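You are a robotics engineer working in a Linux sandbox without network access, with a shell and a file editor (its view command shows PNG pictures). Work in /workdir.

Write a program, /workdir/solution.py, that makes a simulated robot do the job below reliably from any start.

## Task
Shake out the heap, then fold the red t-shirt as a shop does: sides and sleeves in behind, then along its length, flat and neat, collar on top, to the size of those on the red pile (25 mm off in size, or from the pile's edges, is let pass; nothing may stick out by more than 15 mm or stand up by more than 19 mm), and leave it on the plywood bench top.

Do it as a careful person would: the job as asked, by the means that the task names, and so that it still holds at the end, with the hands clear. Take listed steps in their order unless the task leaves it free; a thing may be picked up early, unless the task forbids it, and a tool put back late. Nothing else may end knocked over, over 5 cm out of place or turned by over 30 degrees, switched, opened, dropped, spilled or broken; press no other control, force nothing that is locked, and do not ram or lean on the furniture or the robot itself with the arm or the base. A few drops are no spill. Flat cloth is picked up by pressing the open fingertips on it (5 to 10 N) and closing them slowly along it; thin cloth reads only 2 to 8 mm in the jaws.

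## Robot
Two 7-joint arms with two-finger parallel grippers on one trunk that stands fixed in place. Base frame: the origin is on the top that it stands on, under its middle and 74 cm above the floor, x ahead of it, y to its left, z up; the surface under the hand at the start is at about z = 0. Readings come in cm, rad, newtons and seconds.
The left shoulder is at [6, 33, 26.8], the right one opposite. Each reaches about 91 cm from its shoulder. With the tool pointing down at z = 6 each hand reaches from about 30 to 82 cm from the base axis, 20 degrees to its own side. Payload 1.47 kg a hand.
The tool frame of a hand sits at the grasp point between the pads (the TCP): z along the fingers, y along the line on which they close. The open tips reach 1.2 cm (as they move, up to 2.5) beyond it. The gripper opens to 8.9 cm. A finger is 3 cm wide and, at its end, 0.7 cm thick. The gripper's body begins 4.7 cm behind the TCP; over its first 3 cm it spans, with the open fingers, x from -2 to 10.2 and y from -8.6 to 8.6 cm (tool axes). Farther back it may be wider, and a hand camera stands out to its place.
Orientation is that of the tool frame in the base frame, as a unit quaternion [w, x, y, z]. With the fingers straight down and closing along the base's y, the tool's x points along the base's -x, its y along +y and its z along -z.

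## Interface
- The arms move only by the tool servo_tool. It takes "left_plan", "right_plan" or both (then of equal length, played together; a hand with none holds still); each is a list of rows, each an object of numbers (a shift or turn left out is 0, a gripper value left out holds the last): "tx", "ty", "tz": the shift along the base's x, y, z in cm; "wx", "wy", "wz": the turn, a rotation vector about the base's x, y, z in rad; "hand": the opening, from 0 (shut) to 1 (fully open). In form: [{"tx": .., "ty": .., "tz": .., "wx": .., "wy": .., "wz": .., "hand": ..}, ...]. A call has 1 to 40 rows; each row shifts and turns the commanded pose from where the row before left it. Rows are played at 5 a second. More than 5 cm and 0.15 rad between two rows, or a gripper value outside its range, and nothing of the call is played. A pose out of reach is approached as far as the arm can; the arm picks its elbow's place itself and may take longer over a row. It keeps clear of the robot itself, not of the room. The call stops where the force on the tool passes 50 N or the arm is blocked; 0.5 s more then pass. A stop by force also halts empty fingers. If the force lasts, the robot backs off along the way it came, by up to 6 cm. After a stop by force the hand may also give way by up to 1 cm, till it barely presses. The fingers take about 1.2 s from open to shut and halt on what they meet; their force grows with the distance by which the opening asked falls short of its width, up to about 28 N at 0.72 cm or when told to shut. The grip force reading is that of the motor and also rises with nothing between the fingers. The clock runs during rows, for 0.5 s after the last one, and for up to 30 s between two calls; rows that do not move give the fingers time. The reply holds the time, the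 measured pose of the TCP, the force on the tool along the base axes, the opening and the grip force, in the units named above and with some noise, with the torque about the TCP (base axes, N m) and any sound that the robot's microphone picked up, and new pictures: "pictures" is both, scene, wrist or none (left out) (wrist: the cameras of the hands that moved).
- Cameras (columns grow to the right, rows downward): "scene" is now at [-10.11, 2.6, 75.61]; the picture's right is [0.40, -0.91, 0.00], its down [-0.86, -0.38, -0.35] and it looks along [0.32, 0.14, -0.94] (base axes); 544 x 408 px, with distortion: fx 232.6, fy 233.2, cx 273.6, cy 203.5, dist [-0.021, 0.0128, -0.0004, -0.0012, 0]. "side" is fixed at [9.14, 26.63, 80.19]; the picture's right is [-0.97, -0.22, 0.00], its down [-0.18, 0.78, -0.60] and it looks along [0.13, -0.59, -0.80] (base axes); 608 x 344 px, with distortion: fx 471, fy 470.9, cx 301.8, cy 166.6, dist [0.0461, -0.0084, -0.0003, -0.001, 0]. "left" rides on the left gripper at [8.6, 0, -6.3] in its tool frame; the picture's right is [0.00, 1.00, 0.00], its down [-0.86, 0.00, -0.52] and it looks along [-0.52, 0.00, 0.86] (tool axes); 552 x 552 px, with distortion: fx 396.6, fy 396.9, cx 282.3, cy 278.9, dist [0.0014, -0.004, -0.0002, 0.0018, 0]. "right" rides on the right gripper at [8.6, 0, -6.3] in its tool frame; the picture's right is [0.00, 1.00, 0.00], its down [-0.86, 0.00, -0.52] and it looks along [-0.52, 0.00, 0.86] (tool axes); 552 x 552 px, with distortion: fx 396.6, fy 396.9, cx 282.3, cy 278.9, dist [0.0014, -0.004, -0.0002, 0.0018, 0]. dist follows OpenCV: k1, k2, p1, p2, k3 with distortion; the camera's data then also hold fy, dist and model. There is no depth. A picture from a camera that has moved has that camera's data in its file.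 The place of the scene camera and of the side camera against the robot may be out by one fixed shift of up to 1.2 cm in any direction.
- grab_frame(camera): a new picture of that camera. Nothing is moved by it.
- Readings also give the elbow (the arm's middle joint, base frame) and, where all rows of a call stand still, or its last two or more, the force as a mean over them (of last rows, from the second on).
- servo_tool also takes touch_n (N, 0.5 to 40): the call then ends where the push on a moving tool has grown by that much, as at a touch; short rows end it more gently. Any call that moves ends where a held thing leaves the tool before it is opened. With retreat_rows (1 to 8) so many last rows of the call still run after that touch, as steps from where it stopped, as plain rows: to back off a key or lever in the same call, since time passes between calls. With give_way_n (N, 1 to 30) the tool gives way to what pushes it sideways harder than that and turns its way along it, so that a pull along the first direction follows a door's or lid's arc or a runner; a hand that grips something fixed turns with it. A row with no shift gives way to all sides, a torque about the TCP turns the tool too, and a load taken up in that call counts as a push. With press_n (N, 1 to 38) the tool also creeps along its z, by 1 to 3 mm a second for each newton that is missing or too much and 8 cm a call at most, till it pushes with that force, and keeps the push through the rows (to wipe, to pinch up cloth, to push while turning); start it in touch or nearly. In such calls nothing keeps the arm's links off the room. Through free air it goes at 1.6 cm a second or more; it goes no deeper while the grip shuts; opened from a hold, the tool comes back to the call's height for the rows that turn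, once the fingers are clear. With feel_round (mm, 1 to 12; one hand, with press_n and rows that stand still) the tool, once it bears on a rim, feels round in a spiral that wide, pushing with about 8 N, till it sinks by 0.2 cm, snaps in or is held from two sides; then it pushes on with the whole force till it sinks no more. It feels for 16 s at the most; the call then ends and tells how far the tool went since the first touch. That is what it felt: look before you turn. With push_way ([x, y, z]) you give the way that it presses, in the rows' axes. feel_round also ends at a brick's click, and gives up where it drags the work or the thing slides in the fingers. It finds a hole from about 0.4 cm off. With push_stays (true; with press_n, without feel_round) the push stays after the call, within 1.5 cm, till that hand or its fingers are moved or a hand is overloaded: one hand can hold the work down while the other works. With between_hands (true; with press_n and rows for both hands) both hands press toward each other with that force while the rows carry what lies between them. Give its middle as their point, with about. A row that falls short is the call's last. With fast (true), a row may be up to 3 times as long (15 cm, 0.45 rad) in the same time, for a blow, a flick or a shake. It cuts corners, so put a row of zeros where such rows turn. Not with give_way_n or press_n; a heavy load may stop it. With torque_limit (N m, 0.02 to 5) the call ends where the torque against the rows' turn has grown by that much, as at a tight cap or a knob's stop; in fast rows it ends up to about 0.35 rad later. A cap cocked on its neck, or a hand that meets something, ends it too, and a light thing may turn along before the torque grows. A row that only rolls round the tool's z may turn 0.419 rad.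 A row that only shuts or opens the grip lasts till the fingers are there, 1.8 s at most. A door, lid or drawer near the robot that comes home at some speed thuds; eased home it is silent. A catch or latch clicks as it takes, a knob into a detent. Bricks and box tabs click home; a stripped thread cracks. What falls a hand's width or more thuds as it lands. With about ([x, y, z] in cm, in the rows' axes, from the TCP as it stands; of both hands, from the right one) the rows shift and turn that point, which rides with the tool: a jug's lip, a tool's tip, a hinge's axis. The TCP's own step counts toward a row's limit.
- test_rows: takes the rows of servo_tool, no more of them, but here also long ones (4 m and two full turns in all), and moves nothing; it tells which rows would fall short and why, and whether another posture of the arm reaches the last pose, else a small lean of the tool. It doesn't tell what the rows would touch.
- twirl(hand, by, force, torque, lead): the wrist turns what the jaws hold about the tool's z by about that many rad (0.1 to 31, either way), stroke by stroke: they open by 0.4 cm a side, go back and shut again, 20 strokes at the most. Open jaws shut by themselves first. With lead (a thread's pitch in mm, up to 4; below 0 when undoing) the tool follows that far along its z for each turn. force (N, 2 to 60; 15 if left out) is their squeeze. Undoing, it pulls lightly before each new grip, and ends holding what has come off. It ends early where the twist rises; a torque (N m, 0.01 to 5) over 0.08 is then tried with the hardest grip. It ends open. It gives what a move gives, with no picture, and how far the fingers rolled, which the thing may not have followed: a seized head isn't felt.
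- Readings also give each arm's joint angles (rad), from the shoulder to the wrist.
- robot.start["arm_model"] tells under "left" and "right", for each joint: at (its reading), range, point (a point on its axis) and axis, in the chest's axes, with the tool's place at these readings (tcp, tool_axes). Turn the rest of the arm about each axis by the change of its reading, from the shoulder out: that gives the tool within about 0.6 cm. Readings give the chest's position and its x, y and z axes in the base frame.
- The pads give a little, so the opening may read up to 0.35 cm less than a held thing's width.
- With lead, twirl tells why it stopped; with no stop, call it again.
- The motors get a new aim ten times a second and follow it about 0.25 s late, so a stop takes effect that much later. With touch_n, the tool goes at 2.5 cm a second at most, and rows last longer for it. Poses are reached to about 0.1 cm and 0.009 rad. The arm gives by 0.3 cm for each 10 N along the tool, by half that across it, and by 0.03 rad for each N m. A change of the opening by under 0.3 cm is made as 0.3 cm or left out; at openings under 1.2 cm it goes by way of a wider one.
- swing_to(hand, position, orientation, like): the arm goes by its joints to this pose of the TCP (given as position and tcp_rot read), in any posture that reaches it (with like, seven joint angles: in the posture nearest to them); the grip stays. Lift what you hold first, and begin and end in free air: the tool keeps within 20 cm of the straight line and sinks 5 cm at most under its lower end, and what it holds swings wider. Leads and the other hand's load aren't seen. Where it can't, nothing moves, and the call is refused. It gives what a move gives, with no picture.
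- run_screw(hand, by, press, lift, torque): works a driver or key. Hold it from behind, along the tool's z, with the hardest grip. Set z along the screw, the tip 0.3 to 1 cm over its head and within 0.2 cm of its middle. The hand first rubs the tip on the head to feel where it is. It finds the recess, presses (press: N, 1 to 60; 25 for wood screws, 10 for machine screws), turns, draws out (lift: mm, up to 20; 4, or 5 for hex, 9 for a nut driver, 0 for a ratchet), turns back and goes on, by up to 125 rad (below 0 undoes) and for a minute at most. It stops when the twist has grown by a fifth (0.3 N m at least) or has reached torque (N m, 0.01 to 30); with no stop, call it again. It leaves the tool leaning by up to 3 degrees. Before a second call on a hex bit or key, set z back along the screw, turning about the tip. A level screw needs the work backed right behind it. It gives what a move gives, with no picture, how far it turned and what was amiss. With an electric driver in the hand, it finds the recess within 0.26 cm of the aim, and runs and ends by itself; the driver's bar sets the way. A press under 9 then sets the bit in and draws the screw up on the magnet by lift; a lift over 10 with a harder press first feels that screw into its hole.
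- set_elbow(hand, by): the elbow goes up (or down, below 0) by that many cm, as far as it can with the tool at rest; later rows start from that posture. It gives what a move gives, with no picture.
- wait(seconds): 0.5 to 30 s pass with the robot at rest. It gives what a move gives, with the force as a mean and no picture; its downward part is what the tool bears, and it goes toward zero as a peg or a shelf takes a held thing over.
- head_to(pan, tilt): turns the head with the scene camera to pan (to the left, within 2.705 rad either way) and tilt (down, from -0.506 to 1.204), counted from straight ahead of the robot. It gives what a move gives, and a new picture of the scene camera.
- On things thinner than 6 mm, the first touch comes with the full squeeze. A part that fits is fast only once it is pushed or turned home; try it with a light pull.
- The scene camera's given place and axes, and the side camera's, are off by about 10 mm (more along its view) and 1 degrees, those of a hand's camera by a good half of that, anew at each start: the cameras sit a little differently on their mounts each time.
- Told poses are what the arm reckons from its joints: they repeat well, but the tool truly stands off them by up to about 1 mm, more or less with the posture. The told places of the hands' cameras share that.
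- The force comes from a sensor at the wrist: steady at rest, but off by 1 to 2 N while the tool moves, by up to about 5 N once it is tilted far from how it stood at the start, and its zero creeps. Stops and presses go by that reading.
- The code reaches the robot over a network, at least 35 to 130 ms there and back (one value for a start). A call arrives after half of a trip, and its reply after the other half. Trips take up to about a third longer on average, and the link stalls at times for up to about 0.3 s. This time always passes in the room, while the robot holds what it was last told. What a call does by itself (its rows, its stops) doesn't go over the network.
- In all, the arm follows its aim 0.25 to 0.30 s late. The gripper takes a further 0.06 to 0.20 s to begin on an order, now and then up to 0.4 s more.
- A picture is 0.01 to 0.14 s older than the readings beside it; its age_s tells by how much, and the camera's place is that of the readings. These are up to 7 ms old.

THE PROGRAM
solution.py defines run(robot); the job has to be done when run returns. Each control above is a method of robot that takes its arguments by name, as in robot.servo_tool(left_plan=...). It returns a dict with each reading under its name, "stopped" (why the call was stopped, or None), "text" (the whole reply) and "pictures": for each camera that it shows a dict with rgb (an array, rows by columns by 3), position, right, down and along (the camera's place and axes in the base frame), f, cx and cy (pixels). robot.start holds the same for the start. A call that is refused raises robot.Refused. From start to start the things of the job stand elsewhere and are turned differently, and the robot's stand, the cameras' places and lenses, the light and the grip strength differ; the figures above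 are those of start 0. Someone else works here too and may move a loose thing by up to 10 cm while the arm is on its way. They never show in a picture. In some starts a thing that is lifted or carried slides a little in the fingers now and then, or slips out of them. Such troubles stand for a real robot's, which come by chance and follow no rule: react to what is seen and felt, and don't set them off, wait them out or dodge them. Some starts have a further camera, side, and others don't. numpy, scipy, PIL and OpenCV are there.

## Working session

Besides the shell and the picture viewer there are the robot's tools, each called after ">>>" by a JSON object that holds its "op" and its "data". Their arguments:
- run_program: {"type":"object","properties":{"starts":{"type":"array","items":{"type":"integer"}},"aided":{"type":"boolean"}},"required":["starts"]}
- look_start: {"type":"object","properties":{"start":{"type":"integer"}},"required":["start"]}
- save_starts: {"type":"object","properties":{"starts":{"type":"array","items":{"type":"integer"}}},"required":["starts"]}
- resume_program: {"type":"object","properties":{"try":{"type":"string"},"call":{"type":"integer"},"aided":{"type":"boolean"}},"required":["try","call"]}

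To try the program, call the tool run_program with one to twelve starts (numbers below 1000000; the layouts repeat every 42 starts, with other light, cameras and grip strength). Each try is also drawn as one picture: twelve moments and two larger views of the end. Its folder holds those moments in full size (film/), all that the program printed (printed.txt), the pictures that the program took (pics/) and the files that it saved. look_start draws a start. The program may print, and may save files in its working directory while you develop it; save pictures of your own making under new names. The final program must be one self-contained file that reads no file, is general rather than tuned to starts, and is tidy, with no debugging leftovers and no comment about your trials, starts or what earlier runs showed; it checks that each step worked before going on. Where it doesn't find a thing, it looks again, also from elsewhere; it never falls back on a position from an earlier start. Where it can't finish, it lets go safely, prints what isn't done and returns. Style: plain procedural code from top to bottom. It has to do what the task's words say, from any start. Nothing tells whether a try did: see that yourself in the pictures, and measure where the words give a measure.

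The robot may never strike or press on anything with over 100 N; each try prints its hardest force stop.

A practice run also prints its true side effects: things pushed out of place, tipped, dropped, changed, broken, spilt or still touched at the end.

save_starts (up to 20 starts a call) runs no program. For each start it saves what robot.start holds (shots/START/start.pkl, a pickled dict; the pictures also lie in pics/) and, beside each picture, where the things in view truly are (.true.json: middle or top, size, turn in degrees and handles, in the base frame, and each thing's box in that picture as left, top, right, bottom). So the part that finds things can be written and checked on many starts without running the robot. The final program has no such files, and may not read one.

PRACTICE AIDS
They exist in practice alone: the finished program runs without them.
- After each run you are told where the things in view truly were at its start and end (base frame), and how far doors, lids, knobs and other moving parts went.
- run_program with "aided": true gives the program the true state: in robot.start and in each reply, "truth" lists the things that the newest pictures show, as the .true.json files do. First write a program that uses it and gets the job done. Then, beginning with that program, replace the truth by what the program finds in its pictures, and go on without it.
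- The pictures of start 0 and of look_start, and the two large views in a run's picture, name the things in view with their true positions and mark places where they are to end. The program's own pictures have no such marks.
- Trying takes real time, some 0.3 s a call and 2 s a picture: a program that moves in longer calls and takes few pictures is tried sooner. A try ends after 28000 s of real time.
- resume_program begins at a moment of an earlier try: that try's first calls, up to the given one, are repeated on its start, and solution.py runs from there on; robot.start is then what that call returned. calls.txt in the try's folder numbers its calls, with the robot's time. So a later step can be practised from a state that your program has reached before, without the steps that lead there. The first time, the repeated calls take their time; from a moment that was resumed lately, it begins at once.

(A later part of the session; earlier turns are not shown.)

```bash
cd /workdir; cat dev/p/5_cloth.py
```

```text
# ---------------------------------------------------------------- handling cloth

TIPS = np.array([0.0, 0.0, 2.4])   # where the fingers end, in the tool frame
AHEAD, LEFT = np.eye(3)[:2]
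ALONG, SQUARE, KEPT = 1.0, 1j, -1j   # how the jaws close, against the line between the hands; KEPT is square without a twist


def tips(hand):
    p, R = pose(hand)
    return p + R @ TIPS


def lead(keys, jaws=None):
    """Legs of one row each that lead the fingertips of both hands through keys. jaws may be ALONG, SQUARE or KEPT.

    A key holds a point by hand. It may hold "lean" (of the fingers), "step" (cm a row at the most) and "pause".
    """
    ways, dislikes, pauses = {hand: [tips(hand)] for hand in HANDS}, {hand: [] for hand in HANDS}, []
    for key in keys:
        count = int(max(np.linalg.norm(key[hand] - ways[hand][-1]) for hand in HANDS) / key.get("step", 7.5)) + 1
        for hand in HANDS:
            ways[hand] += list(np.linspace(ways[hand][-1], key[hand], count + 1)[1:])
        lines = flat(np.subtract(ways["left"], ways["right"]))
        for hand, line in product(HANDS, lines[-count:]):
            rating = (0.6 if "lean" in key else 0.3) * angle(FINGERS, solid(key.get("lean", 0j), -1.0)) + 40 * over(-CAMERA_SIDE[:, 2])
            if jaws == KEPT:
                rating += angle(JAW_LINE, solid(1j * line * np.sign((flat(pose(hand)[1][:, 1]) / lines[0]).imag)))
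            elif jaws:
                rating += 0.8 * off_line(JAW_LINE, solid(jaws * line))
            dislikes[hand].append(rating)
        pauses += [False] * (count - 1) + [key.get("pause", False)]
    legs = choose_poses({hand: ways[hand][1:] for hand in HANDS}, dislikes, TIPS, 120.0)
    return [dict(leg, step=14.0, pause=pause) for leg, pause in zip(legs, pauses)]


def level(span, place, height, line=1j, **more):
    """A key with both hands level, span apart; line is the direction from the right hand to the left."""
    return dict({hand: solid(place + 0.5 * SIDE[hand] * span * line, height) for hand in HANDS}, **more)


def release(away=0j):
    """Legs that open both hands and draw them off the cloth, first in the direction away, and then uncross the arms."""
    low = [hand for hand in HANDS if tips(hand)[2] < 15]
    legs = [dict({hand: shifted(hand, solid(1.7 * away)) for hand in low}, open=dict.fromkeys(HANDS, 3.5), rows=3, step=4.0),
            dict({hand: shifted(hand, solid(3.0 * away, 4.0) - 2 * pose(hand)[1][:, 2]) for hand in low}, step=4.0)]
    for hand in low:
        if SIDE[hand] * tips(hand)[1] < -12:
            legs.append({hand: easy_pose(hand, (tips(hand)[0] - 2.0, 5.0 * SIDE[hand], 20.0)), OTHER[hand]: shifted(OTHER[hand], 18 * UP)})
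    return legs


def look_down(robot, near, first=()):
    """Two pictures from above of the bench round near. The legs first are played beforehand."""
    eyes, dislikes = {}, {}
    for hand in HANDS:
        y = SIDE[hand] * np.clip(SIDE[hand] * near.imag + 16.0, 5.0, 52.0)
        eyes[hand] = [np.array([np.clip(near.real - 1.5, 34.0, 42.0), y, 68.0])]
        gaze = np.array([near.real, 0.8 * y + 0.2 * near.imag, 0.0]) - eyes[hand][0]
        dislikes[hand] = [6 * angle(GAZE, gaze) + 1.2 * angle(CAMERA_SIDE * [1, 1, 0], AHEAD)]
    return list(move(robot, *first, *choose_poses(eyes, dislikes, LENS), pictures="wrist").values())


def look_at(robot, hand, eye, target, first=()):
    """One hand's picture from eye of the bench round target. The legs first are played beforehand."""
    other = next((leg[OTHER[hand]] for leg in first[::-1] if OTHER[hand] in leg), pose(OTHER[hand]))
    station = options_at(hand, eye, 2 * angle(GAZE, solid(target) - eye) + 0.3 * off_line(JAW_LINE, LEFT), LENS, 300)
    pick = easiest_way(hand, [station], [posture(OTHER[hand], *other)[0]], 3.0)[0]
    return [move(robot, *first, {hand: (station["p"][pick], station["R"][pick])}, pictures="wrist")[hand]]


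def find_shirt(robot, near, away=0j):
    """Let go of the shirt and look at it, round near at first and then from elsewhere, until most of its rim is seen."""
    pictures, shirt = look_down(robot, near, release(away)), None
    for place in (28 + 1j * ROOM["middle"], 45 + 1j * (ROOM["middle"] + 30), 45 + 1j * (ROOM["middle"] - 30), None):
        shirt = shirt_in(pictures)
        if place is None or shirt and shirt["seen"] > 0.8:
            break
        pictures += look_down(robot, shirt["places"].mean() if shirt and len(pictures) == 2 else place)
    if not shirt:
        raise Mishap("the shirt was not seen")
    ROOM["shirt"] = shirt["places"]
    return shirt


def pinch_poses(grips, cameras=0j):
    """Poses for grips, and how awkward they are. grips gives, by hand, a place and the direction in which the jaws close.

    cameras is the side on which the hands' cameras should be, if that matters.
    """
    upright = 0.6 * angle(FINGERS, -UP) + 2000 * abs(JAW_LINE[:, 2]) + 200 * over(-0.3 - CAMERA_SIDE[:, 2]) + 150 * over(-CAMERA_SIDE @ solid(cameras))
    ways = {hand: [solid(place, 0.7)] for hand, (place, _) in grips.items()}
    dislikes = {hand: [upright + 1.5 * off_line(JAW_LINE, solid(jaws))] for hand, (_, jaws) in grips.items()}
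    poses = {hand: (p + 1.5 * np.clip(4 * R[2, 0], -1, 1) * R[:, 0], R) for hand, (p, R) in choose_poses(ways, dislikes, TIPS)[0].items()}
    costs, balls, _ = zip(*[strain(hand, *poses[hand]) for hand in grips])
    skew = sum(off_line(poses[hand][1][:, 1], solid(jaws)) + 0.3 * angle(poses[hand][1][:, 2], -UP) for hand, (_, jaws) in grips.items())
    return poses, sum(costs) + 0.03 * skew + (3 * into_each_other(*balls) if len(grips) == 2 else 0)


def pinch(robot, grips, opening=4.5, cameras=0j, clear=6.0):
    """Pick up cloth from the bench. The hands come in clear above it."""
    poses = pinch_poses(grips, cameras)[0]
    move(robot, dict({hand: (p + clear * UP, R) for hand, (p, R) in poses.items()}, open=dict.fromkeys(grips, opening)),
         dict({hand: (p + 2.5 * UP, R) for hand, (p, R) in poses.items()}, step=4.0), dict(poses, step=2.0))
    if any(np.linalg.norm(pose(hand)[0] - p) > 1.5 for hand, (p, _) in poses.items()):
        raise Mishap("a hand did not get down to the shirt")
    closing = [{"open": dict.fromkeys(grips, width)} for width in (0.0, 0.8, 0.0)]   # the second closing firms the grip
    move(robot, {"rows": 2}, *closing, {}, press_n=7.0, push_way=[0, 0, -1])
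    if not all(map(holds, grips)):
        raise Mishap("the fingers did not catch the shirt")


def across_edge(tip, inward):
    """The grip that pinches up a ridge from a point of the rim inward."""
    return tip + 2.6 * inward, 1j * inward


def take_trailing(robot, hand, eye, target, first, grip_on):
    """Play the legs first, look from eye at the part of the shirt that trails on the bench, and pinch it where grip_on says."""
    for _ in range(3):
        shirt, first = shirt_in(look_at(robot, hand, eye, target, first)), []
        if not shirt:
            eye, target = eye + 8 * UP, 0.6 * target + 0.4 * flat(tips(OTHER[hand]))
            continue
        try:
            pinch(robot, {hand: grip_on(shirt)})
            log_grip(hand)  # DEV
            return
        except Mishap as mishap:
            print("Trying again:", mishap)
            first = [{"open": {hand: 3.5}, "rows": 3}, {hand: shifted(hand, 9 * UP), "step": 4.5}]
    raise Mishap("the shirt's end was not caught")


def carry(robot, keys, jaws):
    """Lead the shirt through keys; at each pause and at the end, check that both hands still hold it."""
    legs = lead(keys, jaws)
    ends = [k + 1 for k, leg in enumerate(legs) if leg["pause"] or leg is legs[-1]]
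    for first, end in zip([0] + ends, ends):
        move(robot, *legs[first:end], pictures=DEV.get('pics', 'none'))
        if not all(map(holds, HANDS)):
            raise Mishap("the shirt slipped out of a hand")


def hands_apart():
    return np.linalg.norm(tips("left") - tips("right"))


def draw_taut(robot, most, pull):
    """Move the hands apart, by most at the most, until the shirt pulls harder by pull newtons. Gives how far apart they are then."""
    move(robot, dict({hand: shifted(hand, most / 2 * SIDE[hand] * LEFT) for hand in HANDS}, step=0.5), touch_n=pull)
    log('  length', round(hands_apart(), 1), [NOW[h + '_wrist_force'][1] for h in HANDS])  # DEV
    return hands_apart()


def shake(robot, span, place, height, jaws, first=()):
    """Shake the shirt in both hands, span apart. Then bring it gently to a place and height, and draw it taut there."""
    jerks = [level(span - by, 39.0 + 1j * place.imag, max(height + 5.0, 62.0) - drop, step=step)
             for by, drop, step in ((2, 0, 7.5), (7, 10, 14), (1, 0, 14), (7, 10, 14), (2, 0, 14))]
    carry(robot, [*first, *jerks, level(span - 2.0, place, height, step=3.5)], jaws)
    draw_taut(robot, min(14.0, 84.0 - span), 4.5)


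def lay(robot, jaws, end, last=1.7):
    """Lay the shirt, from where it hangs, away from the robot as far as end. There the hands sink to the height last."""
    span, (x, y, z) = hands_apart(), (tips("left") + tips("right")) / 2
    stops = [(0.0, x + 1.5, z - 5.0), (0.5, end, max(z - 2.0 - end + x, 4.0)), (2.5, end, last)]
    carry(robot, [level(span - slack, ahead + 1j * y, height) for slack, ahead, height in stops], jaws)
    return end - 24.0 + 1j * y


def put_down(robot):
    """Bring down whatever hangs from the hands, so that it can be let go."""
    if any(holds(hand) and tips(hand)[2] > 25 for hand in HANDS):
        place = {hand: 40.0 + 1j * (ROOM["middle"] + 20.0 * SIDE[hand]) for hand in HANDS}
        move(robot, *lead([{hand: solid(place[hand], 14.0 if holds(hand) else 40.0) for hand in HANDS}]))


# ---------------------------------------------------------------- shaking out

def pick_up(robot, shirt, headings):
    """Take a part of the shirt that sticks out far toward one of the headings and that a hand gets at easily. Gives that hand."""
    choices = []
    for heading in np.radians(headings):
        tip, inward = corner_of(shirt, np.exp(1j * heading))
        bulk = (abs(shirt["places"] - tip) < 7.0).sum() / 16 + sum(over(40 - 6 * abs(tip - missed)) for missed in ROOM["missed"])
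        for hand in HANDS:
            point = solid(tip + 3.0 * inward, 3.0)
            cost = strain(hand, *easy_pose(hand, point))[0] + 0.2 * over(25 - point[0])
            choices.append((bulk + 10 * cost + 0.2 * np.linalg.norm(point - shoulder_of(hand)), hand, tip, inward))
    _, hand, tip, inward = min(choices, key=lambda choice: choice[0])
    ROOM["missed"].append(tip)
    pinch(robot, {hand: across_edge(tip, inward)}, 6.0, clear=10.0)
    ROOM["missed"].clear()
    log_grip(hand)  # DEV
    return hand


def take_lowest(robot, holder):
    """Let the shirt hang from one hand, trail its lowest end onto the bench and take that with the other hand.

    Gives about how much cloth there is between the hands.
    """
    hand, side = OTHER[holder], SIDE[holder]
    start = (25.0 if ROOM["open_ahead"] else 27.0) + 1j * between(-17.0 * side, ROOM["free"], 16.0)
    end = min(56.0, ROOM["lay_end"] - 1.5) + 1j * between(start.imag + 42.0 * side, ROOM["free"], 6.0)
    travel = end - start
    way = [solid(0.5 * (flat(tips(holder)) + start), max(45.0, tips(holder)[2]))] + [solid(start, z) for z in (88.0, 81.0, 86.0, 82.0)]
    way += [solid(start + 0.7 * travel, 82.0 - 0.62 * abs(travel)), solid(end, 81.0 - abs(travel))]
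    aside = solid(45.0 + 1j * (start.imag - 34.0 * side), 40.0)
    first = [{"open": {hand: 3.5}, "rows": 3 if holds(hand) else 1}] + lead([{holder: point, hand: aside} for point in way])
    near = start + 10 * travel / abs(travel)
    take_trailing(robot, hand, solid(near + 8.0 - 9j * side, 54.0), near + 4.0, first, lambda shirt: across_edge(*corner_of(shirt, -travel)))
    return abs(end - flat(tips(hand))) + tips(holder)[2]


def shake_by_ends(robot, holder):
    """Get the hanging shirt into the hands by two ends that are far apart, shake it and lay it down. Gives how it lies then."""
    y, span = between(0.0, ROOM["free"], 38.0), np.clip(take_lowest(robot, holder) - 16.0, 43.0, 60.0)
    move(robot, *lead([level(span, 40.0 + 1j * y, 60.0), level(span + 16.0, 40.0 + 1j * y, 60.0, step=99.0)], SQUARE)[:-1])
    span = draw_taut(robot, min(39.0, 80.0 - span), 2.5)
    shake(robot, span, NEAR + 1j * y, np.clip(112.0 - 0.9 * span, 48.0, 61.0), SQUARE)
    return find_shirt(robot, lay(robot, SQUARE, ROOM["lay_end"]))


def shake_by_hem(robot, grips):
    """Shake the shirt by both corners of its hem and lay it down, shoulders first. Gives how it lies then."""
    pinch(robot, grips)
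    shake(robot, max(hands_apart(), 42.0), NEAR + 1j * between(0.0, ROOM["free"], 28.0), 70.0, SQUARE)
    return find_shirt(robot, lay(robot, SQUARE, ROOM["lay_end"]))


def grips_on(shirt, places):
    """Grips for both hands on the rim at two places; None if there are no places or the hands cannot get at them."""
    if places is None:
        return None
    choices = [{hand: across_edge(*edge_at(shirt, place)) for hand, place in zip(HANDS, places[::order])} for order in (1, -1)]
    costs = [pinch_poses(grips)[1] + 0.2 * over(2.0 - (grips["left"][0] - grips["right"][0]).imag) for grips in choices]
    log('  shoulders' , np.round(costs, 1), np.round(places))  # DEV
    return choices[np.argmin(costs)] if min(costs) < 9.0 else None


def shake_out(robot):
    """Shake the shirt out until it lies with its shoulders open and within reach. Gives the grips on them."""
    holder = OTHER[pick_up(robot, find_shirt(robot, ROOM["shirt"].mean()), range(0, 360, 20))]
    take_lowest(robot, OTHER[holder])
    shirt, hem = shake_by_ends(robot, holder), None
    for _ in range(5):
        grips = grips_on(shirt, read_shoulders(shirt))
        if grips:
            return grips
        if NOW['clock'] > DEV.get('cap', 9999): break  # DEV
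        hem = None if hem else grips_on(shirt, read_hem(shirt))
        shirt = shake_by_hem(robot, hem) if hem else shake_by_ends(robot, pick_up(robot, shirt, range(140, 221, 20)))
    raise Mishap("the shoulders were not found")


# ---------------------------------------------------------------- spreading

def lay_spread(robot, jaws):
    """Lay the shirt, which hangs by one side, across the bench. Gives how it lies then."""
    held = tips(ROOM["collar"])[1]
    return read_spread(find_shirt(robot, lay(robot, jaws, ROOM["lay_end"])), held)


def spread(robot, grips):
    """Shake the shirt by its shoulders, change one hand to the hem's corner below the other, and lay the shirt across the bench."""
    hand, side = OTHER[ROOM["collar"]], SIDE[ROOM["collar"]]
    y = between(-12.0 * side, ROOM["free"], 22.0)
    pinch(robot, grips)
    shake(robot, max(hands_apart(), 38.0), NEAR + 1j * y, 65.0, ALONG)
    lay(robot, ALONG, 56.0, 31.0)
    take_trailing(robot, hand, solid(28.0 + 1j * y, 42.0), 30.0 + 1j * (y + 15.0 * side), [{"open": {hand: 3.5}, "rows": 3}],
                  lambda shirt: across_edge(*corner_of(shirt, -1.0 + 0.8j * side)))
    shake(robot, 56.0, NEAREST + 1j * ROOM["middle"], 58.0, SQUARE)
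    return lay_spread(robot, SQUARE)


def lift_by_fold(robot, fold, x, height):
    """Pinch both ends of the near side's fold, lift the shirt, shake it and let it hang at x from that height."""
    collar, across = ROOM["collar"], 1j * np.exp(1j * np.angle(fold["shoulder"] - fold["hem"]))
    pinch(robot, {collar: (fold["shoulder"], across), OTHER[collar]: (fold["hem"], across)})
    span, y = hands_apart(), 1j * ROOM["middle"]
    shake(robot, span + 2.5, x + y, height, KEPT, [level(span + 0.5, 35.0 + y, 25.0)])


# ---------------------------------------------------------------- folding

def lay_strip(robot, fold):
    """Lift the shirt, front up, by its near fold, and lay it forth and back, so that both sides and sleeves go beneath."""
    far = min(ROOM["lay_end"] - 1.0, 57.0) + 1j * ROOM["middle"]
    lift_by_fold(robot, fold, far.real - 22.0, 59.0)
    span, widths = hands_apart(), {hand: ROOM["size"][1] + 0.1 - TAPER * (hand != ROOM["collar"]) for hand in HANDS}
    keys = [level(span, far - 22.0, 52.0)]
    for back, up in ((0.0, 1.0), (0.35, 0.75), (0.65, 0.47), (0.93, 0.12), (1.0, 0.0)):
        apart = span - 2.0 * back ** 3
        points = {hand: solid(far + 0.5j * SIDE[hand] * apart - back * (width + 0.3), 1.7 + up * (width - 1.7)) for hand, width in widths.items()}
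        keys.append(dict(points, lean=0.6 * back, step=4.0) if back else dict(points, step=5.0, pause=True))
    carry(robot, keys, KEPT)
    return measure(find_shirt(robot, far - 14.0, -1.0))


def fold_sides(robot, fold):
    """Turn the spread shirt over until it lies ready, and fold it into a neat strip. Gives that strip."""
    for _ in range(6):
        if fold["ready"]:
            strip = lay_strip(robot, fold)
            amiss = faults(strip, LENGTH - 1.0, ROOM["size"][1] - TAPER / 2, (2.0, 2.4))
            if not amiss:
                return strip
            print("Folding the sides again:", amiss)
            log('MISHAP', amiss)  # DEV
            near = strip["middle"] + 1j * SIDE[ROOM["collar"]] * strip["along"] * (strip["width"] / 2 - 2.5)
            fold = {"shoulder": near + strip["along"] * (strip["length"] / 2 - 6.0), "hem": near - strip["along"] * (strip["length"] / 2 - 2.5)}
        if NOW['clock'] > DEV.get('cap', 9999) + 20: break  # DEV
        lift_by_fold(robot, fold, NEAREST, 50.0)
        fold = lay_spread(robot, KEPT)
    raise Mishap("the sides did not fold in neatly")


def edge_grips(folded, place, near):
    """Grips on both long edges of the folded shirt, level with place; near is the hand on the robot's side."""
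    outward = -1j * SIDE[ROOM["collar"]] * folded["along"] * (folded["width"] / 2 - 2.2)
    return {near: (place - outward, folded["along"]), OTHER[near]: (place + outward, folded["along"])}


def fold_length(robot, strip):
    """Lift the strip a little where it is to fold, and draw that fold on over the hem, so that the hem's half rolls in beneath."""
    along, side, length = strip["along"], SIDE[ROOM["collar"]], ROOM["size"][0] - 0.8
    fold = strip["middle"] + along * (strip["length"] / 2 - length)
    travel = side * (fold.imag - between(fold.imag - 33.0 * side, ROOM["last"], 0.0))
    back, near = max(5.0, 45.0 - travel), HANDS[int(fold.imag - side * travel / 2 > 0)]
    log('  length fold', near, np.round(fold, 1), round(travel, 1), round(back, 1))  # DEV
    pinch(robot, edge_grips(strip, fold, near), 3.6, cameras=1.0)
    line, fold = flat(tips("left") - tips("right")), flat(tips("left") + tips("right")) / 2
    stops = [(-0.65 * back, 11.0), (-back, 12.0), (travel - 33.0, 13.0), (travel - 23.0, 19.0), (travel - 19.0, 19.0), (travel - 4.0, 4.5), (travel, 2.4)]
    carry(robot, [level(abs(line) + 1.0, fold - by * along, z, line / abs(line), lean=0.6 * along * (z < 5), step=9.0) for by, z in stops], KEPT)
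    return measure(find_shirt(robot, fold - (travel - length / 2) * along, -0.6 * along))


def look_at_relief(robot, hand, folded):
    """The relief of the folded shirt, from four pictures by one hand's camera."""
    eye = solid(folded["middle"] + 6j * SIDE[hand], 48.0)
    p, R = choose_pose(hand, eye, 6 * angle(GAZE, -UP) + 1.2 * off_line(JAW_LINE, solid(folded["along"])), LENS)
    move(robot, {hand: (p, R), OTHER[hand]: rest_pose(OTHER[hand]), "open": {hand: 0.0}})
    shifts = np.array([[0, 0, 0], [5, 3, 0], [0, 9, 0], [5, 12, 0]]) * [1, -SIDE[hand], 1]
    return relief([move(robot, {hand: (p + shift, R)}, {}, pictures="wrist")[hand] for shift in shifts], folded)


def pat_flat(robot, folded):
    """Pat the folded shirt down wherever it stands highest, and measure it again."""
    hand = HANDS[int(folded["middle"].imag < 0)]
    for rounds_left in (3, 2, 1, 0):
        places, heights = look_at_relief(robot, hand, folded)
        usual, top = np.percentile(heights, [50, 99])
        log('  relief', np.percentile(heights, [10, 25, 50, 75, 90, 99, 100]))  # DEV
        if top < min(usual + 1.4, 3.6) or not rounds_left:
            break
        bumps, legs = [], []
        while len(bumps) < 8 and heights.max() > min(usual + 0.8, 3.0):
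            bumps.append(places[heights.argmax()])
            heights = heights * (abs(places - bumps[-1]) > 4.0)
        log('  pats', np.round(bumps))  # DEV
        for bump in sorted(bumps, key=lambda bump: np.angle((bump - folded["middle"]) / -folded["along"])):
            p, R = pinch_poses({hand: (bump, folded["along"])})[0][hand]
            legs += [{hand: (p + 5.5 * UP, R), "open": {hand: 2.5}}, {hand: (p - 0.2 * UP, R), "step": 3.0}, {}, {hand: (p + 5.5 * UP, R), "step": 6.0}]
        move(robot, *legs)
    return dict(measure(find_shirt(robot, folded["middle"])), bump=top - usual)
```

```bash
cd /workdir; cat dev/p/2_eyes.py dev/p/3_survey.py dev/p/6_main.py
```

```text
# ---------------------------------------------------------------- seeing

LENS = np.array([8.6, 0.0, -6.3])             # a hand camera's place in its tool frame
GAZE = AXES @ np.array([-0.33, 0.0, 0.94])    # the middle of what it sees ahead of the fingers


def view_pose(hand, eye, target):
    return choose_pose(hand, eye, 2 * angle(GAZE, np.subtract(target, eye)), LENS)


def camera_axes(picture):
    return np.array([picture["right"], picture["down"], picture["along"]], float)


def camera_matrix(picture):
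    return np.array([[picture["f"], 0, picture["cx"]], [0, picture.get("fy", picture["f"]), picture["cy"]], [0, 0, 1.0]])


def project(picture, points):
    seen = (np.asarray(points, float) - picture["position"]) @ camera_axes(picture).T
    x, y = (np.clip(seen[..., k] / np.maximum(seen[..., 2], 1e-3), -2, 2) for k in (0, 1))
    k1, k2, p1, p2, k3 = picture.get("dist", np.zeros(5))
    r2 = x * x + y * y
    gain = 1 + r2 * (k1 + r2 * (k2 + r2 * k3))
    bent = np.stack([x * gain + 2 * p1 * x * y + p2 * (r2 + 2 * x * x), y * gain + p1 * (r2 + 2 * y * y) + 2 * p2 * x * y], -1)
    K = camera_matrix(picture)
    return bent * [K[0, 0], K[1, 1]] + K[:2, 2]


def rays(picture, pixels):
    flat = cv2.undistortPoints(np.asarray(pixels, float).reshape(-1, 1, 2), camera_matrix(picture),
                               np.asarray(picture.get("dist", np.zeros(5)), float)).reshape(-1, 2)
    return unit(np.c_[flat, np.ones(len(flat))] @ camera_axes(picture))


def behind_robot(picture):
    """The pixels of a picture that the robot covers."""
    if "covered" in picture:
        return picture["covered"]
    covered = np.zeros(picture["rgb"].shape[:2], np.uint8)
    readings = picture["readings"]
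    balls = [((4.0 - 0.15 * z, 0.0, z), 4.5) for z in range(0, 60, 4)]
    for hand in HANDS:
        p, R, points, _ = chain(hand, np.array([readings[hand + "_joint angles"]]))
        arm = list(zip(arm_balls(hand, points[:, 3], points[:, 5], p, R)[0], np.minimum(BALL_RADII, 7.0) + 0.5))
        balls += [(at_height(shoulder_of(hand), z), 7.0) for z in range(2, 28, 5)] + (arm[:5] if hand == picture["name"] else arm)
    for middle, radius in balls:
        seen = camera_axes(picture) @ (np.asarray(middle) - picture["position"])
        if seen[2] > max(radius, 0.55 * np.linalg.norm(seen)):
            size = picture["f"] * radius / seen[2] * np.sqrt(np.linalg.norm(seen) / seen[2])
            cv2.circle(covered, project(picture, middle).astype(int).tolist(), int(size), 1, -1)
    if picture["name"] in HANDS:
        half = readings[picture["name"] + "_grip_width"] / 22
        side = np.array([[half + 0.10, 0.10], [half + 0.20, 0.45], [half + 0.38, 0.75]])
        outline = np.r_[side, side[::-1] * [-1, 1]] * picture["f"] + [picture["cx"], picture["cy"]]
        cv2.fillPoly(covered, [outline.astype(np.int32)], 1)
    picture["covered"] = covered > 0
    return picture["covered"]


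def log_colours(picture):
    if "colours" not in picture:
        picture["colours"] = np.log(cv2.GaussianBlur(picture["rgb"].astype(np.float32), (0, 0), 0.8) + 4)
    return picture["colours"]


def cleaned(mask, size=3):
    return cv2.morphologyEx(mask.astype(np.uint8), cv2.MORPH_OPEN, cv2.getStructuringElement(cv2.MORPH_ELLIPSE, (size, size)))


def red(picture):
    return cv2.morphologyEx(cleaned(log_colours(picture) @ [1, -1.55, 0.55] > 0.4), cv2.MORPH_CLOSE, np.ones((3, 3), np.uint8))


def warmth(picture):
    return cv2.blur(log_colours(picture) @ [1, -1.25, 0.25], (3, 3))


def grey(picture):
    return cleaned(warmth(picture) < ROOM["wood"][picture["name"]] - 0.075, 5)


def brightness(picture):
    return log_colours(picture) @ [0.6, 0.3, 0.1]


def grid(xs, ys, z):
    return np.stack(np.broadcast_arrays(np.asarray(xs, float)[:, None], np.asarray(ys, float), z), -1)


def sample(picture, values, points):
    """A picture's values at a grid of points in the room; NaN where a point is not in view."""
    uv = project(picture, points).astype(np.float32)
    values = np.where(behind_robot(picture), np.nan, values).astype(np.float32)
    return cv2.remap(values, uv[..., 0], uv[..., 1], cv2.INTER_LINEAR, borderValue=np.nan)


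def merged(pictures, quality, points):
    """The mean of a quality, such as red, over the pictures that show each point."""
    layers = np.array([sample(picture, quality(picture), points) for picture in pictures])
    count = np.isfinite(layers).sum(0)
    return np.where(count > 0, np.nansum(layers, 0) / np.maximum(count, 1), np.nan)


def blobs(mask, least):
    """The connected parts of a mask that have at least so many cells, the largest first."""
    count, labels, stats, _ = cv2.connectedComponentsWithStats(mask.astype(np.uint8), connectivity=4)
    return [labels == k for k in 1 + np.argsort(-stats[1:, 4]) if stats[k, 4] >= least]


def rectangle(points):
    """The smallest rectangle round level points: its middle, long axis, length, width and corners."""
    box = cv2.boxPoints(cv2.minAreaRect(np.asarray(points)[:, :2].astype(np.float32))).astype(float)
    long, short = sorted((box[1] - box[0], box[2] - box[1]), key=np.linalg.norm, reverse=True)
    return {"middle": at_height(box.mean(0), 0), "axis": at_height(unit(long), 0), "length": np.linalg.norm(long),
            "width": np.linalg.norm(short), "corners": box}


def set_box(name, points, top, margin=0.0):
    """Note something that the arms have to keep clear of."""
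    ROOM["boxes"][name] = at_height(points.min(0) - margin, -10.0), at_height(points.max(0) + margin, top)


# ---------------------------------------------------------------- the bench and the things on it

def look_round(robot, height):
    """Pictures of the whole bench from the hands' cameras."""
    pictures = []
    for eye, target in (((50, 24), (34, 8)), ((48, 32), (24, 55)), ((50, 33), (52, 72)), ((52, 26), (68, 16))):
        leg = {hand: view_pose(hand, (eye[0], eye[1] * SIDE[hand], height), (target[0], target[1] * SIDE[hand], 0)) for hand in HANDS}
        pictures += move(robot, dict(leg, open=dict.fromkeys(HANDS, 0.0), rows=6), pictures="wrist").values()
    return pictures


def open_ahead(pictures, far):
    """Whether two pictures agree on a floor beyond the bench's far edge; if not, a wall is taken to stand there."""
    floor = grid(np.arange(far + 25, far + 90), np.arange(-40, 40), -74.0)
    layers = [sample(picture, brightness(picture), floor) for picture in pictures]
    layers = [cv2.GaussianBlur(layer, (7, 7), 1.5) for layer in layers]
    layers = [layer - cv2.blur(layer, (11, 1)) for layer in layers]
    both = np.isfinite(layers[0] + layers[1])
    log('  floor', both.sum(), np.corrcoef(layers[0][both], layers[1][both])[0, 1].round(2), layers[0][both].std().round(4))  # DEV
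    return both.sum() > 500 and np.corrcoef(layers[0][both], layers[1][both])[0, 1] > 0.5


def find_things(pictures):
    """Note the bench's edges, and return roughly where the heap, the pile and the basket (or None) are."""
    ROOM["wood"] = {picture["name"]: np.percentile(warmth(picture)[:320][red(picture)[:320] == 0], 65) for picture in pictures[:2]}
    points = grid(np.arange(-10, 90, 0.5), np.arange(-110, 110, 0.5), 0.0)
    x, y = points[..., 0], points[..., 1]
    greys, reds = merged(pictures, grey, points), merged(pictures, red, points)
    top = blobs(cleaned((greys < 0.3) | (np.isnan(greys) & (x < 25) & (abs(y) < 48)), 7), 4000)
    if not top:
        raise Mishap("the bench was not seen")
    far = np.percentile(np.where(top[0], x, 0).max(0)[abs(y[0]) < 40], 60)
    spans = [np.percentile(y[top[0] & (abs(x - strip) < 4)], [0.5, 99.5]) for strip in (4.0, far - 6)]
    ends = np.array([max(spans[0][0], spans[1][0]), min(spans[0][1], spans[1][1])])
    ROOM.update(far=far, ends=ends, open_ahead=open_ahead(pictures[-2:], far))
    ROOM["low"][1], ROOM["high"][1] = ends
    ROOM["low"][0], ROOM["high"][0] = (-19.0, far + 40) if ROOM["open_ahead"] else (-32.0, far - 0.5)
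    on_bench = (x < far - 1.5) & (y > ends[0] + 1) & (y < ends[1] - 1)
    cloths = [points[blob] for blob in blobs(cleaned((reds > 0.5) & on_bench, 7), 800)[:2]]
    if len(cloths) < 2:
        raise Mishap("the heap and the pile were not both seen")
    heap, pile = sorted(cloths, key=len)
    baskets = blobs(cleaned((greys > 0.6) & on_bench & (x > 10), 21), 800)
    DEV['maps'] = greys, reds  # DEV
    return heap, pile, points[baskets[0]] if baskets else None


def top_of(pictures, quality, near, heights):
    """The rectangle of a thing's top, at the one of the heights where the pictures agree best on its outline."""
    xs, ys = near[0] + np.arange(-30, 30, 0.3), near[1] + np.arange(-26, 26, 0.3)
    masks = []
    for picture in pictures:
        rows, columns = np.indices(picture["rgb"].shape[:2])[:, ::4, ::4]
        ray = rays(picture, np.stack([columns, rows], -1))
        foot = picture["position"] - ray * picture["position"][2] / np.minimum(ray[:, 2:], -0.01)
        inside = (foot[:, 0] < ROOM["far"] - 1) & (abs(foot[:, 1] - ROOM["ends"].mean()) < np.ptp(ROOM["ends"]) / 2 - 1)
        inside = cv2.resize(inside.reshape(rows.shape).astype(np.uint8), picture["rgb"].shape[1::-1], interpolation=cv2.INTER_NEAREST)
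        masks.append(np.where(inside | (quality is red), quality(picture), np.nan))
    layers = [np.array([sample(picture, mask, grid(xs, ys, z)) for picture, mask in zip(pictures, masks)]) for z in heights]
    best = int(np.argmin([np.nanmean(abs(layer[0] - layer[-1])) for layer in layers]))
    parts = blobs(cleaned((layers[best] > 0.5).any(0) & ~(layers[best] < 0.5).any(0), 11), 3000)
    if not parts:
        raise Mishap("a thing on the bench was not seen from close by")
    points = grid(xs, ys, heights[best])
    part = min(parts, key=lambda part: np.linalg.norm(points[part].mean(0)[:2] - near[:2]))
    return dict(rectangle(points[part]), top=heights[best])


def look_closely(robot, near, level=0.0, height=55.0):
    """Two pictures of a place on the bench from above."""
    hand = "left" if near[1] > 0 else "right"
    outward = unit((near - shoulder_of(hand)) * [1, 1, 0])
    eye = at_height(near + outward * max(6.0, 44.0 - np.linalg.norm((near - shoulder_of(hand))[:2])), height)
    p, R = view_pose(hand, eye, at_height(near, level + 5.0))
    aside = 6.0 * np.cross(UP, outward)
    first = move(robot, {hand: (p + aside, R), OTHER[hand]: rest_pose(OTHER[hand]), "open": {hand: 0.0}}, pictures="wrist")
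    return [first[hand], move(robot, {hand: (p - aside, R), "rows": 4}, pictures="wrist")[hand]]


def survey(robot, height):
    """Find the bench, the heap, the pile and the basket, and measure the last two."""
    heap, pile, basket = find_things(look_round(robot, height))
    log('  bench', ROOM['far'], ROOM['ends'], ROOM['open_ahead'], 'heap', heap.mean(0), len(heap), 'pile', pile.mean(0), len(pile), 'basket', None if basket is None else basket.mean(0))  # DEV
    pile_side = int(pile[:, 1].mean() > heap[:, 1].mean())
    beyond = ROOM["ends"][1 - pile_side] + np.array([4.0, 60.0]) * (1 - 2 * pile_side)
    set_box("beyond", np.c_[[-20.0, 90.0], beyond], 6.0)
    set_box("further", np.c_[[-20.0, 90.0], beyond + 10 * (1 - 2 * pile_side)], 45.0)
    ROOM["high" if pile_side == 0 else "low"][1] = beyond[1]
    set_box("shirt", heap, 15.0, 1.0)
    ROOM["shirt"] = flat(heap)
    ROOM["pile"] = top_of(look_closely(robot, pile.mean(0)), red, pile.mean(0), np.arange(1.0, 10.0, 0.4))
    set_box("pile", ROOM["pile"]["corners"], ROOM["pile"]["top"] + 3.0, 1.0)
    ROOM["basket"] = None if basket is None else top_of(look_closely(robot, basket.mean(0)), grey, basket.mean(0), np.arange(4.0, 14.0, 0.4))
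    log('  pile', {k: np.round(v, 1).tolist() for k, v in ROOM['pile'].items() if k != 'corners'}, '\n  basket', {k: np.round(v, 2).tolist() for k, v in (ROOM['basket'] or {}).items() if k != 'corners'}, '\n ', [(t['centre'], t['yaw']) for t in (truth('folded'), truth('washing')) if t])  # DEV


def plan_work():
    """Choose where the shirt is spread, the hand on the collar's side, and between which limits the last fold is to end.

    The folded shirt ends where its hem lay, next to the pile and clear of the basket's place.
    """
    basket, taken = ROOM["basket"], np.r_[ROOM["boxes"]["pile"], ROOM["boxes"].get("basket", ROOM["boxes"]["pile"])]
    low, high = taken.min(0), taken.max(0)
    side = np.sign(ROOM["ends"].sum() - low[1] - high[1])
    first, last = (high[1] + 3, ROOM["ends"][1] - 2) if side > 0 else (low[1] - 3, ROOM["ends"][0] + 2)
    size = ROOM["pile"]["length"] + 1.7, ROOM["pile"]["width"] + 0.4
    clear = side * (side * basket["corners"][:, 1]).min() if basket else last
    ROOM.update(free=sorted([first, last]), size=size, collar=HANDS[int(side < 0)],
                middle=between(0.0, sorted([first + 3 * side, last]), LENGTH / 2 + 1) - 1.5 * side,
                last=np.array([first + side, clear - side * (size[0] + 2.5)])[::int(side)],
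                lay_end=ROOM["far"] - 3.5 if ROOM["open_ahead"] else min(ROOM["far"] - 9.0, 63.0))
    log('  work', {k: np.round(ROOM[k], 1).tolist() for k in ('free', 'size', 'middle', 'lay_end', 'last')})  # DEV


# ---------------------------------------------------------------- making room

def find_basket(robot, near):
    """Where the basket stands now, close to near, the middle of its foot."""
    basket, pictures = ROOM["basket"], look_closely(robot, near, near[2])
    size = np.round(np.array([basket["width"], basket["length"]]) / 0.3).astype(int)
    finds = []
    for height, turn in product([0.0] if near[2] < 2 else near[2] - np.array([0.0, 1.3, 2.6]), np.radians(np.arange(-24, 25, 3))):
        R = turn_about(UP, turn) @ np.array([basket["axis"], np.cross(UP, basket["axis"]), UP]).T
        points = at_height(near, height) + grid(np.arange(-30, 30, 0.3), np.arange(-27, 27, 0.3), basket["top"]) @ R.T
        layer = np.nan_to_num(merged(pictures, grey, points) - 0.6)
        sums = [cv2.boxFilter(layer, -1, (size + more).tolist(), normalize=False, borderType=cv2.BORDER_CONSTANT) for more in (-10, 0, 10)]
        score = (2 * sums[1] - sums[0] - sums[2]) / (10 * size.sum())
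        finds.append((score.max(), points.reshape(-1, 3)[score.argmax()] - basket["top"] * UP, R[:, 0]))
    score, foot, axis = max(finds, key=lambda find: find[0])
    log('  basket at', round(score, 2), foot, np.degrees(np.arctan2(axis[1], axis[0])).round(), (truth('washing') or {}).get('centre'))  # DEV
    if score < 0.35:
        raise Mishap("the basket was not seen")
    return foot, axis


def basket_way(pivot, foot, goal):
    """Where the basket's foot goes on an arc round pivot, as near to goal as the arm reaches, a little above what lies beneath."""
    half = np.ptp(ROOM["basket"]["corners"], axis=0) / 2
    ends = flat([foot, goal]) - pivot
    count = int(abs(ends[1] - ends[0]) / 5.0) + 2
    arc = pivot + np.minimum(np.linspace(*abs(ends), count), 69.5) * np.exp(1j * np.linspace(*np.angle(ends), count))
    way = solid(arc, 2.5)
    way[1:-1, 0] = np.clip(way[1:-1, 0], min(foot[0], goal[0]), max(ROOM["far"] - half[0] - 4.0, foot[0], goal[0]))
    steps = np.r_[0, np.cumsum(abs(np.diff(flat(way))))]
    for name in ("pile", "shirt"):
        low, high = ROOM["boxes"][name]
        above = ((way[:, :2] + half > low[:2]) & (way[:, :2] - half < high[:2])).all(1)
        for step in steps[above]:
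            way[:, 2] = np.maximum(way[:, 2], high[2] + 2.0 - 0.7 * over(abs(steps - step) - 7.0))
    return np.r_[[foot], way, [at_height(way[-1], goal[2] + 2.5)]]


def carry_basket(robot, foot, axis, goal):
    """Take the basket by its rim and set the middle of its foot on goal. Gives where the foot came to rest."""
    basket = ROOM["basket"]
    choices = []
    for hand, side, turn in np.ndindex(2, 2, 2):
        hand, rim, jaws = HANDS[hand], (1 - 2 * side) * np.cross(UP, axis), (1 - 2 * turn) * np.cross(UP, axis)
        R = np.array([np.cross(UP, jaws), jaws, -UP]).T
        grip = rim * (basket["width"] / 2 - 0.6) + (basket["top"] - 1.8) * UP
        way = basket_way(flat(shoulder_of(hand) - grip), foot, goal)
        cost, _, joints = strain(hand, way + grip, np.broadcast_to(R, (len(way), 3, 3)))
        choices.append((cost.max() + 0.2 * abs(joints[:, 6]).max() + 2 * abs(flat(way[-1] - goal)), hand, way + grip, R))
    cost, hand, places, R = min(choices, key=lambda choice: choice[0])
    log('  basket choices', [round(float(c[0]), 1) for c in choices], hand, 'way', np.round(places[::2]).tolist(), 'short', abs(flat(places[-1] - places[0] + foot - goal)).round(1))  # DEV
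    aside = easy_pose(OTHER[hand], (40.0, -34.0 * SIDE[hand], 62.0))
    move(robot, {hand: (places[0] + 18 * UP, R), OTHER[hand]: aside, "open": {hand: 5.0}})
    move(robot, {hand: (places[0] + 6 * UP, R), "step": 4.0})
    move(robot, {hand: (places[0], R), "step": 0.5}, touch_n=8.0)
    if NOW["stopped"] or not (move(robot, {"open": {hand: 0.0}}) or holds(hand)):
        raise Mishap("the basket's rim was missed")
    basket["lifted"] = True
    move(robot, *[{hand: (p, R), "step": step} for p, step in zip(places[1:], [4.0] + [8.0] * (len(places) - 3) + [3.0])])
    move(robot, {hand: shifted(hand, -5.0 * UP), "step": 0.5}, touch_n=7.0)
    foot = foot + pose(hand)[0] - places[0]
    log('  set down at', foot)  # DEV
    move(robot, {"open": {hand: 5.0}, "rows": 3}, {hand: shifted(hand, 16 * UP), "step": 6.0})
    return foot


def move_basket(robot, goal, near_enough):
    """Bring the basket to goal. Its home is where it was last found standing before it was first lifted."""
    basket = ROOM["basket"]
    for _ in range(5):
        try:
            basket["foot"], axis = find_basket(robot, basket["foot"])
            if np.linalg.norm((basket["foot"] - goal)[:2]) < near_enough:
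                return
            if "lifted" not in basket:
                basket["home"] = basket["foot"]
            basket["foot"] = carry_basket(robot, basket["foot"], axis, goal)
        except Mishap as mishap:
            print("Trying again:", mishap)
            log('MISHAP', mishap)  # DEV
            hand = min(HANDS, key=lambda hand: tips(hand)[2])
            if holds(hand):
                move(robot, {hand: shifted(hand, -12.0 * UP), "step": 0.5}, touch_n=7.0)
            if tips(hand)[2] < 25 and np.linalg.norm((tips(hand) - basket["foot"])[:2]) > 22:
                basket["foot"] = at_height(tips(hand), 0.0)
            move(robot, *release())
    raise Mishap("the basket could not be moved")


# ---------------------------------------------------------------- the job

def prepare(robot):
    """Look round, and make room for the shirt: the basket waits on the pile."""
    ROOM.update(arms=robot.start["arm_model"], missed=[], basket=None, low=np.array([-19.0, -60.0, -0.5]), high=np.array([66.0, 51.0, 200.0]),
                boxes={"trunk": np.array([[-12, -4, 0], [6, 4, 35.0]]), "neck": np.array([[-14, -4, 0], [2.5, 4, 80]])})
    for hand in sorted(HANDS, key=lambda hand: SIDE[hand] * pose(hand)[0][1]):
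        swing(robot, hand, *rest_pose(hand))
    for height in (56.0, 62.0, 50.0):
        try:
            survey(robot, height)
            break
        except Mishap as mishap:
            print("Looking again:", mishap)
            log('MISHAP', mishap)  # DEV
    else:
        raise Mishap("the things on the bench were not found")
    basket, pile = ROOM["basket"], ROOM["pile"]
    if basket:
        basket["home"] = basket["foot"] = basket["middle"]
        move_basket(robot, at_height(pile["middle"], pile["top"] + 1.0), 6.5)
        set_box("basket", basket["corners"] + (basket["foot"] - basket["middle"])[:2], basket["foot"][2] + basket["top"])
    del ROOM["boxes"]["shirt"]
    plan_work()


def fold_shirt(robot):
    """Shake the shirt out and fold it, anew if need be."""
    call(robot, 'head_to', pan=np.radians(0.4 * ROOM['middle']), tilt=0.8); DEV['pics'] = 'both'  # DEV
    for tries_left in range(7, -1, -1):
        try:
            put_down(robot)
            strip = fold_sides(robot, spread(robot, shake_out(robot)))
            amiss = faults(pat_flat(robot, fold_length(robot, strip)), *ROOM["size"], (2.2, 1.6))
            if amiss and DEV.get('cap'): log('MISHAP', amiss); return  # DEV
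            if not amiss:
                return
            raise Mishap(amiss)
        except Mishap as mishap:
            log('MISHAP', mishap)  # DEV
            if NOW['clock'] > DEV.get('cap', 9999): raise  # DEV
            if NOW["clock"] > PATIENCE or not tries_left:
                raise
            print("Starting again:", mishap)


def tidy_up(robot):
    """Let go of everything, put the basket back and take the hands away."""
    put_down(robot)
    move(robot, *release(), {hand: rest_pose(hand) for hand in HANDS})
    if ROOM["basket"]:
        ROOM["boxes"].pop("basket", None)
        set_box("shirt", solid(ROOM["shirt"]), 8.0, 1.0)
        move_basket(robot, ROOM["basket"]["home"], 3.0)
        move(robot, {hand: rest_pose(hand) for hand in HANDS})


def run(robot):
    robot = Logged(robot)  # DEV
    NOW.update(robot.start)
    try:
        prepare(robot)
        fold_shirt(robot)
        print("The t-shirt is folded.")
    except Mishap as mishap:
        print("Not done: the t-shirt is not folded as asked;", mishap)
    try:
        tidy_up(robot)
    except Mishap as mishap:
        print("Not done: the bench is not left as it was;", mishap)
```

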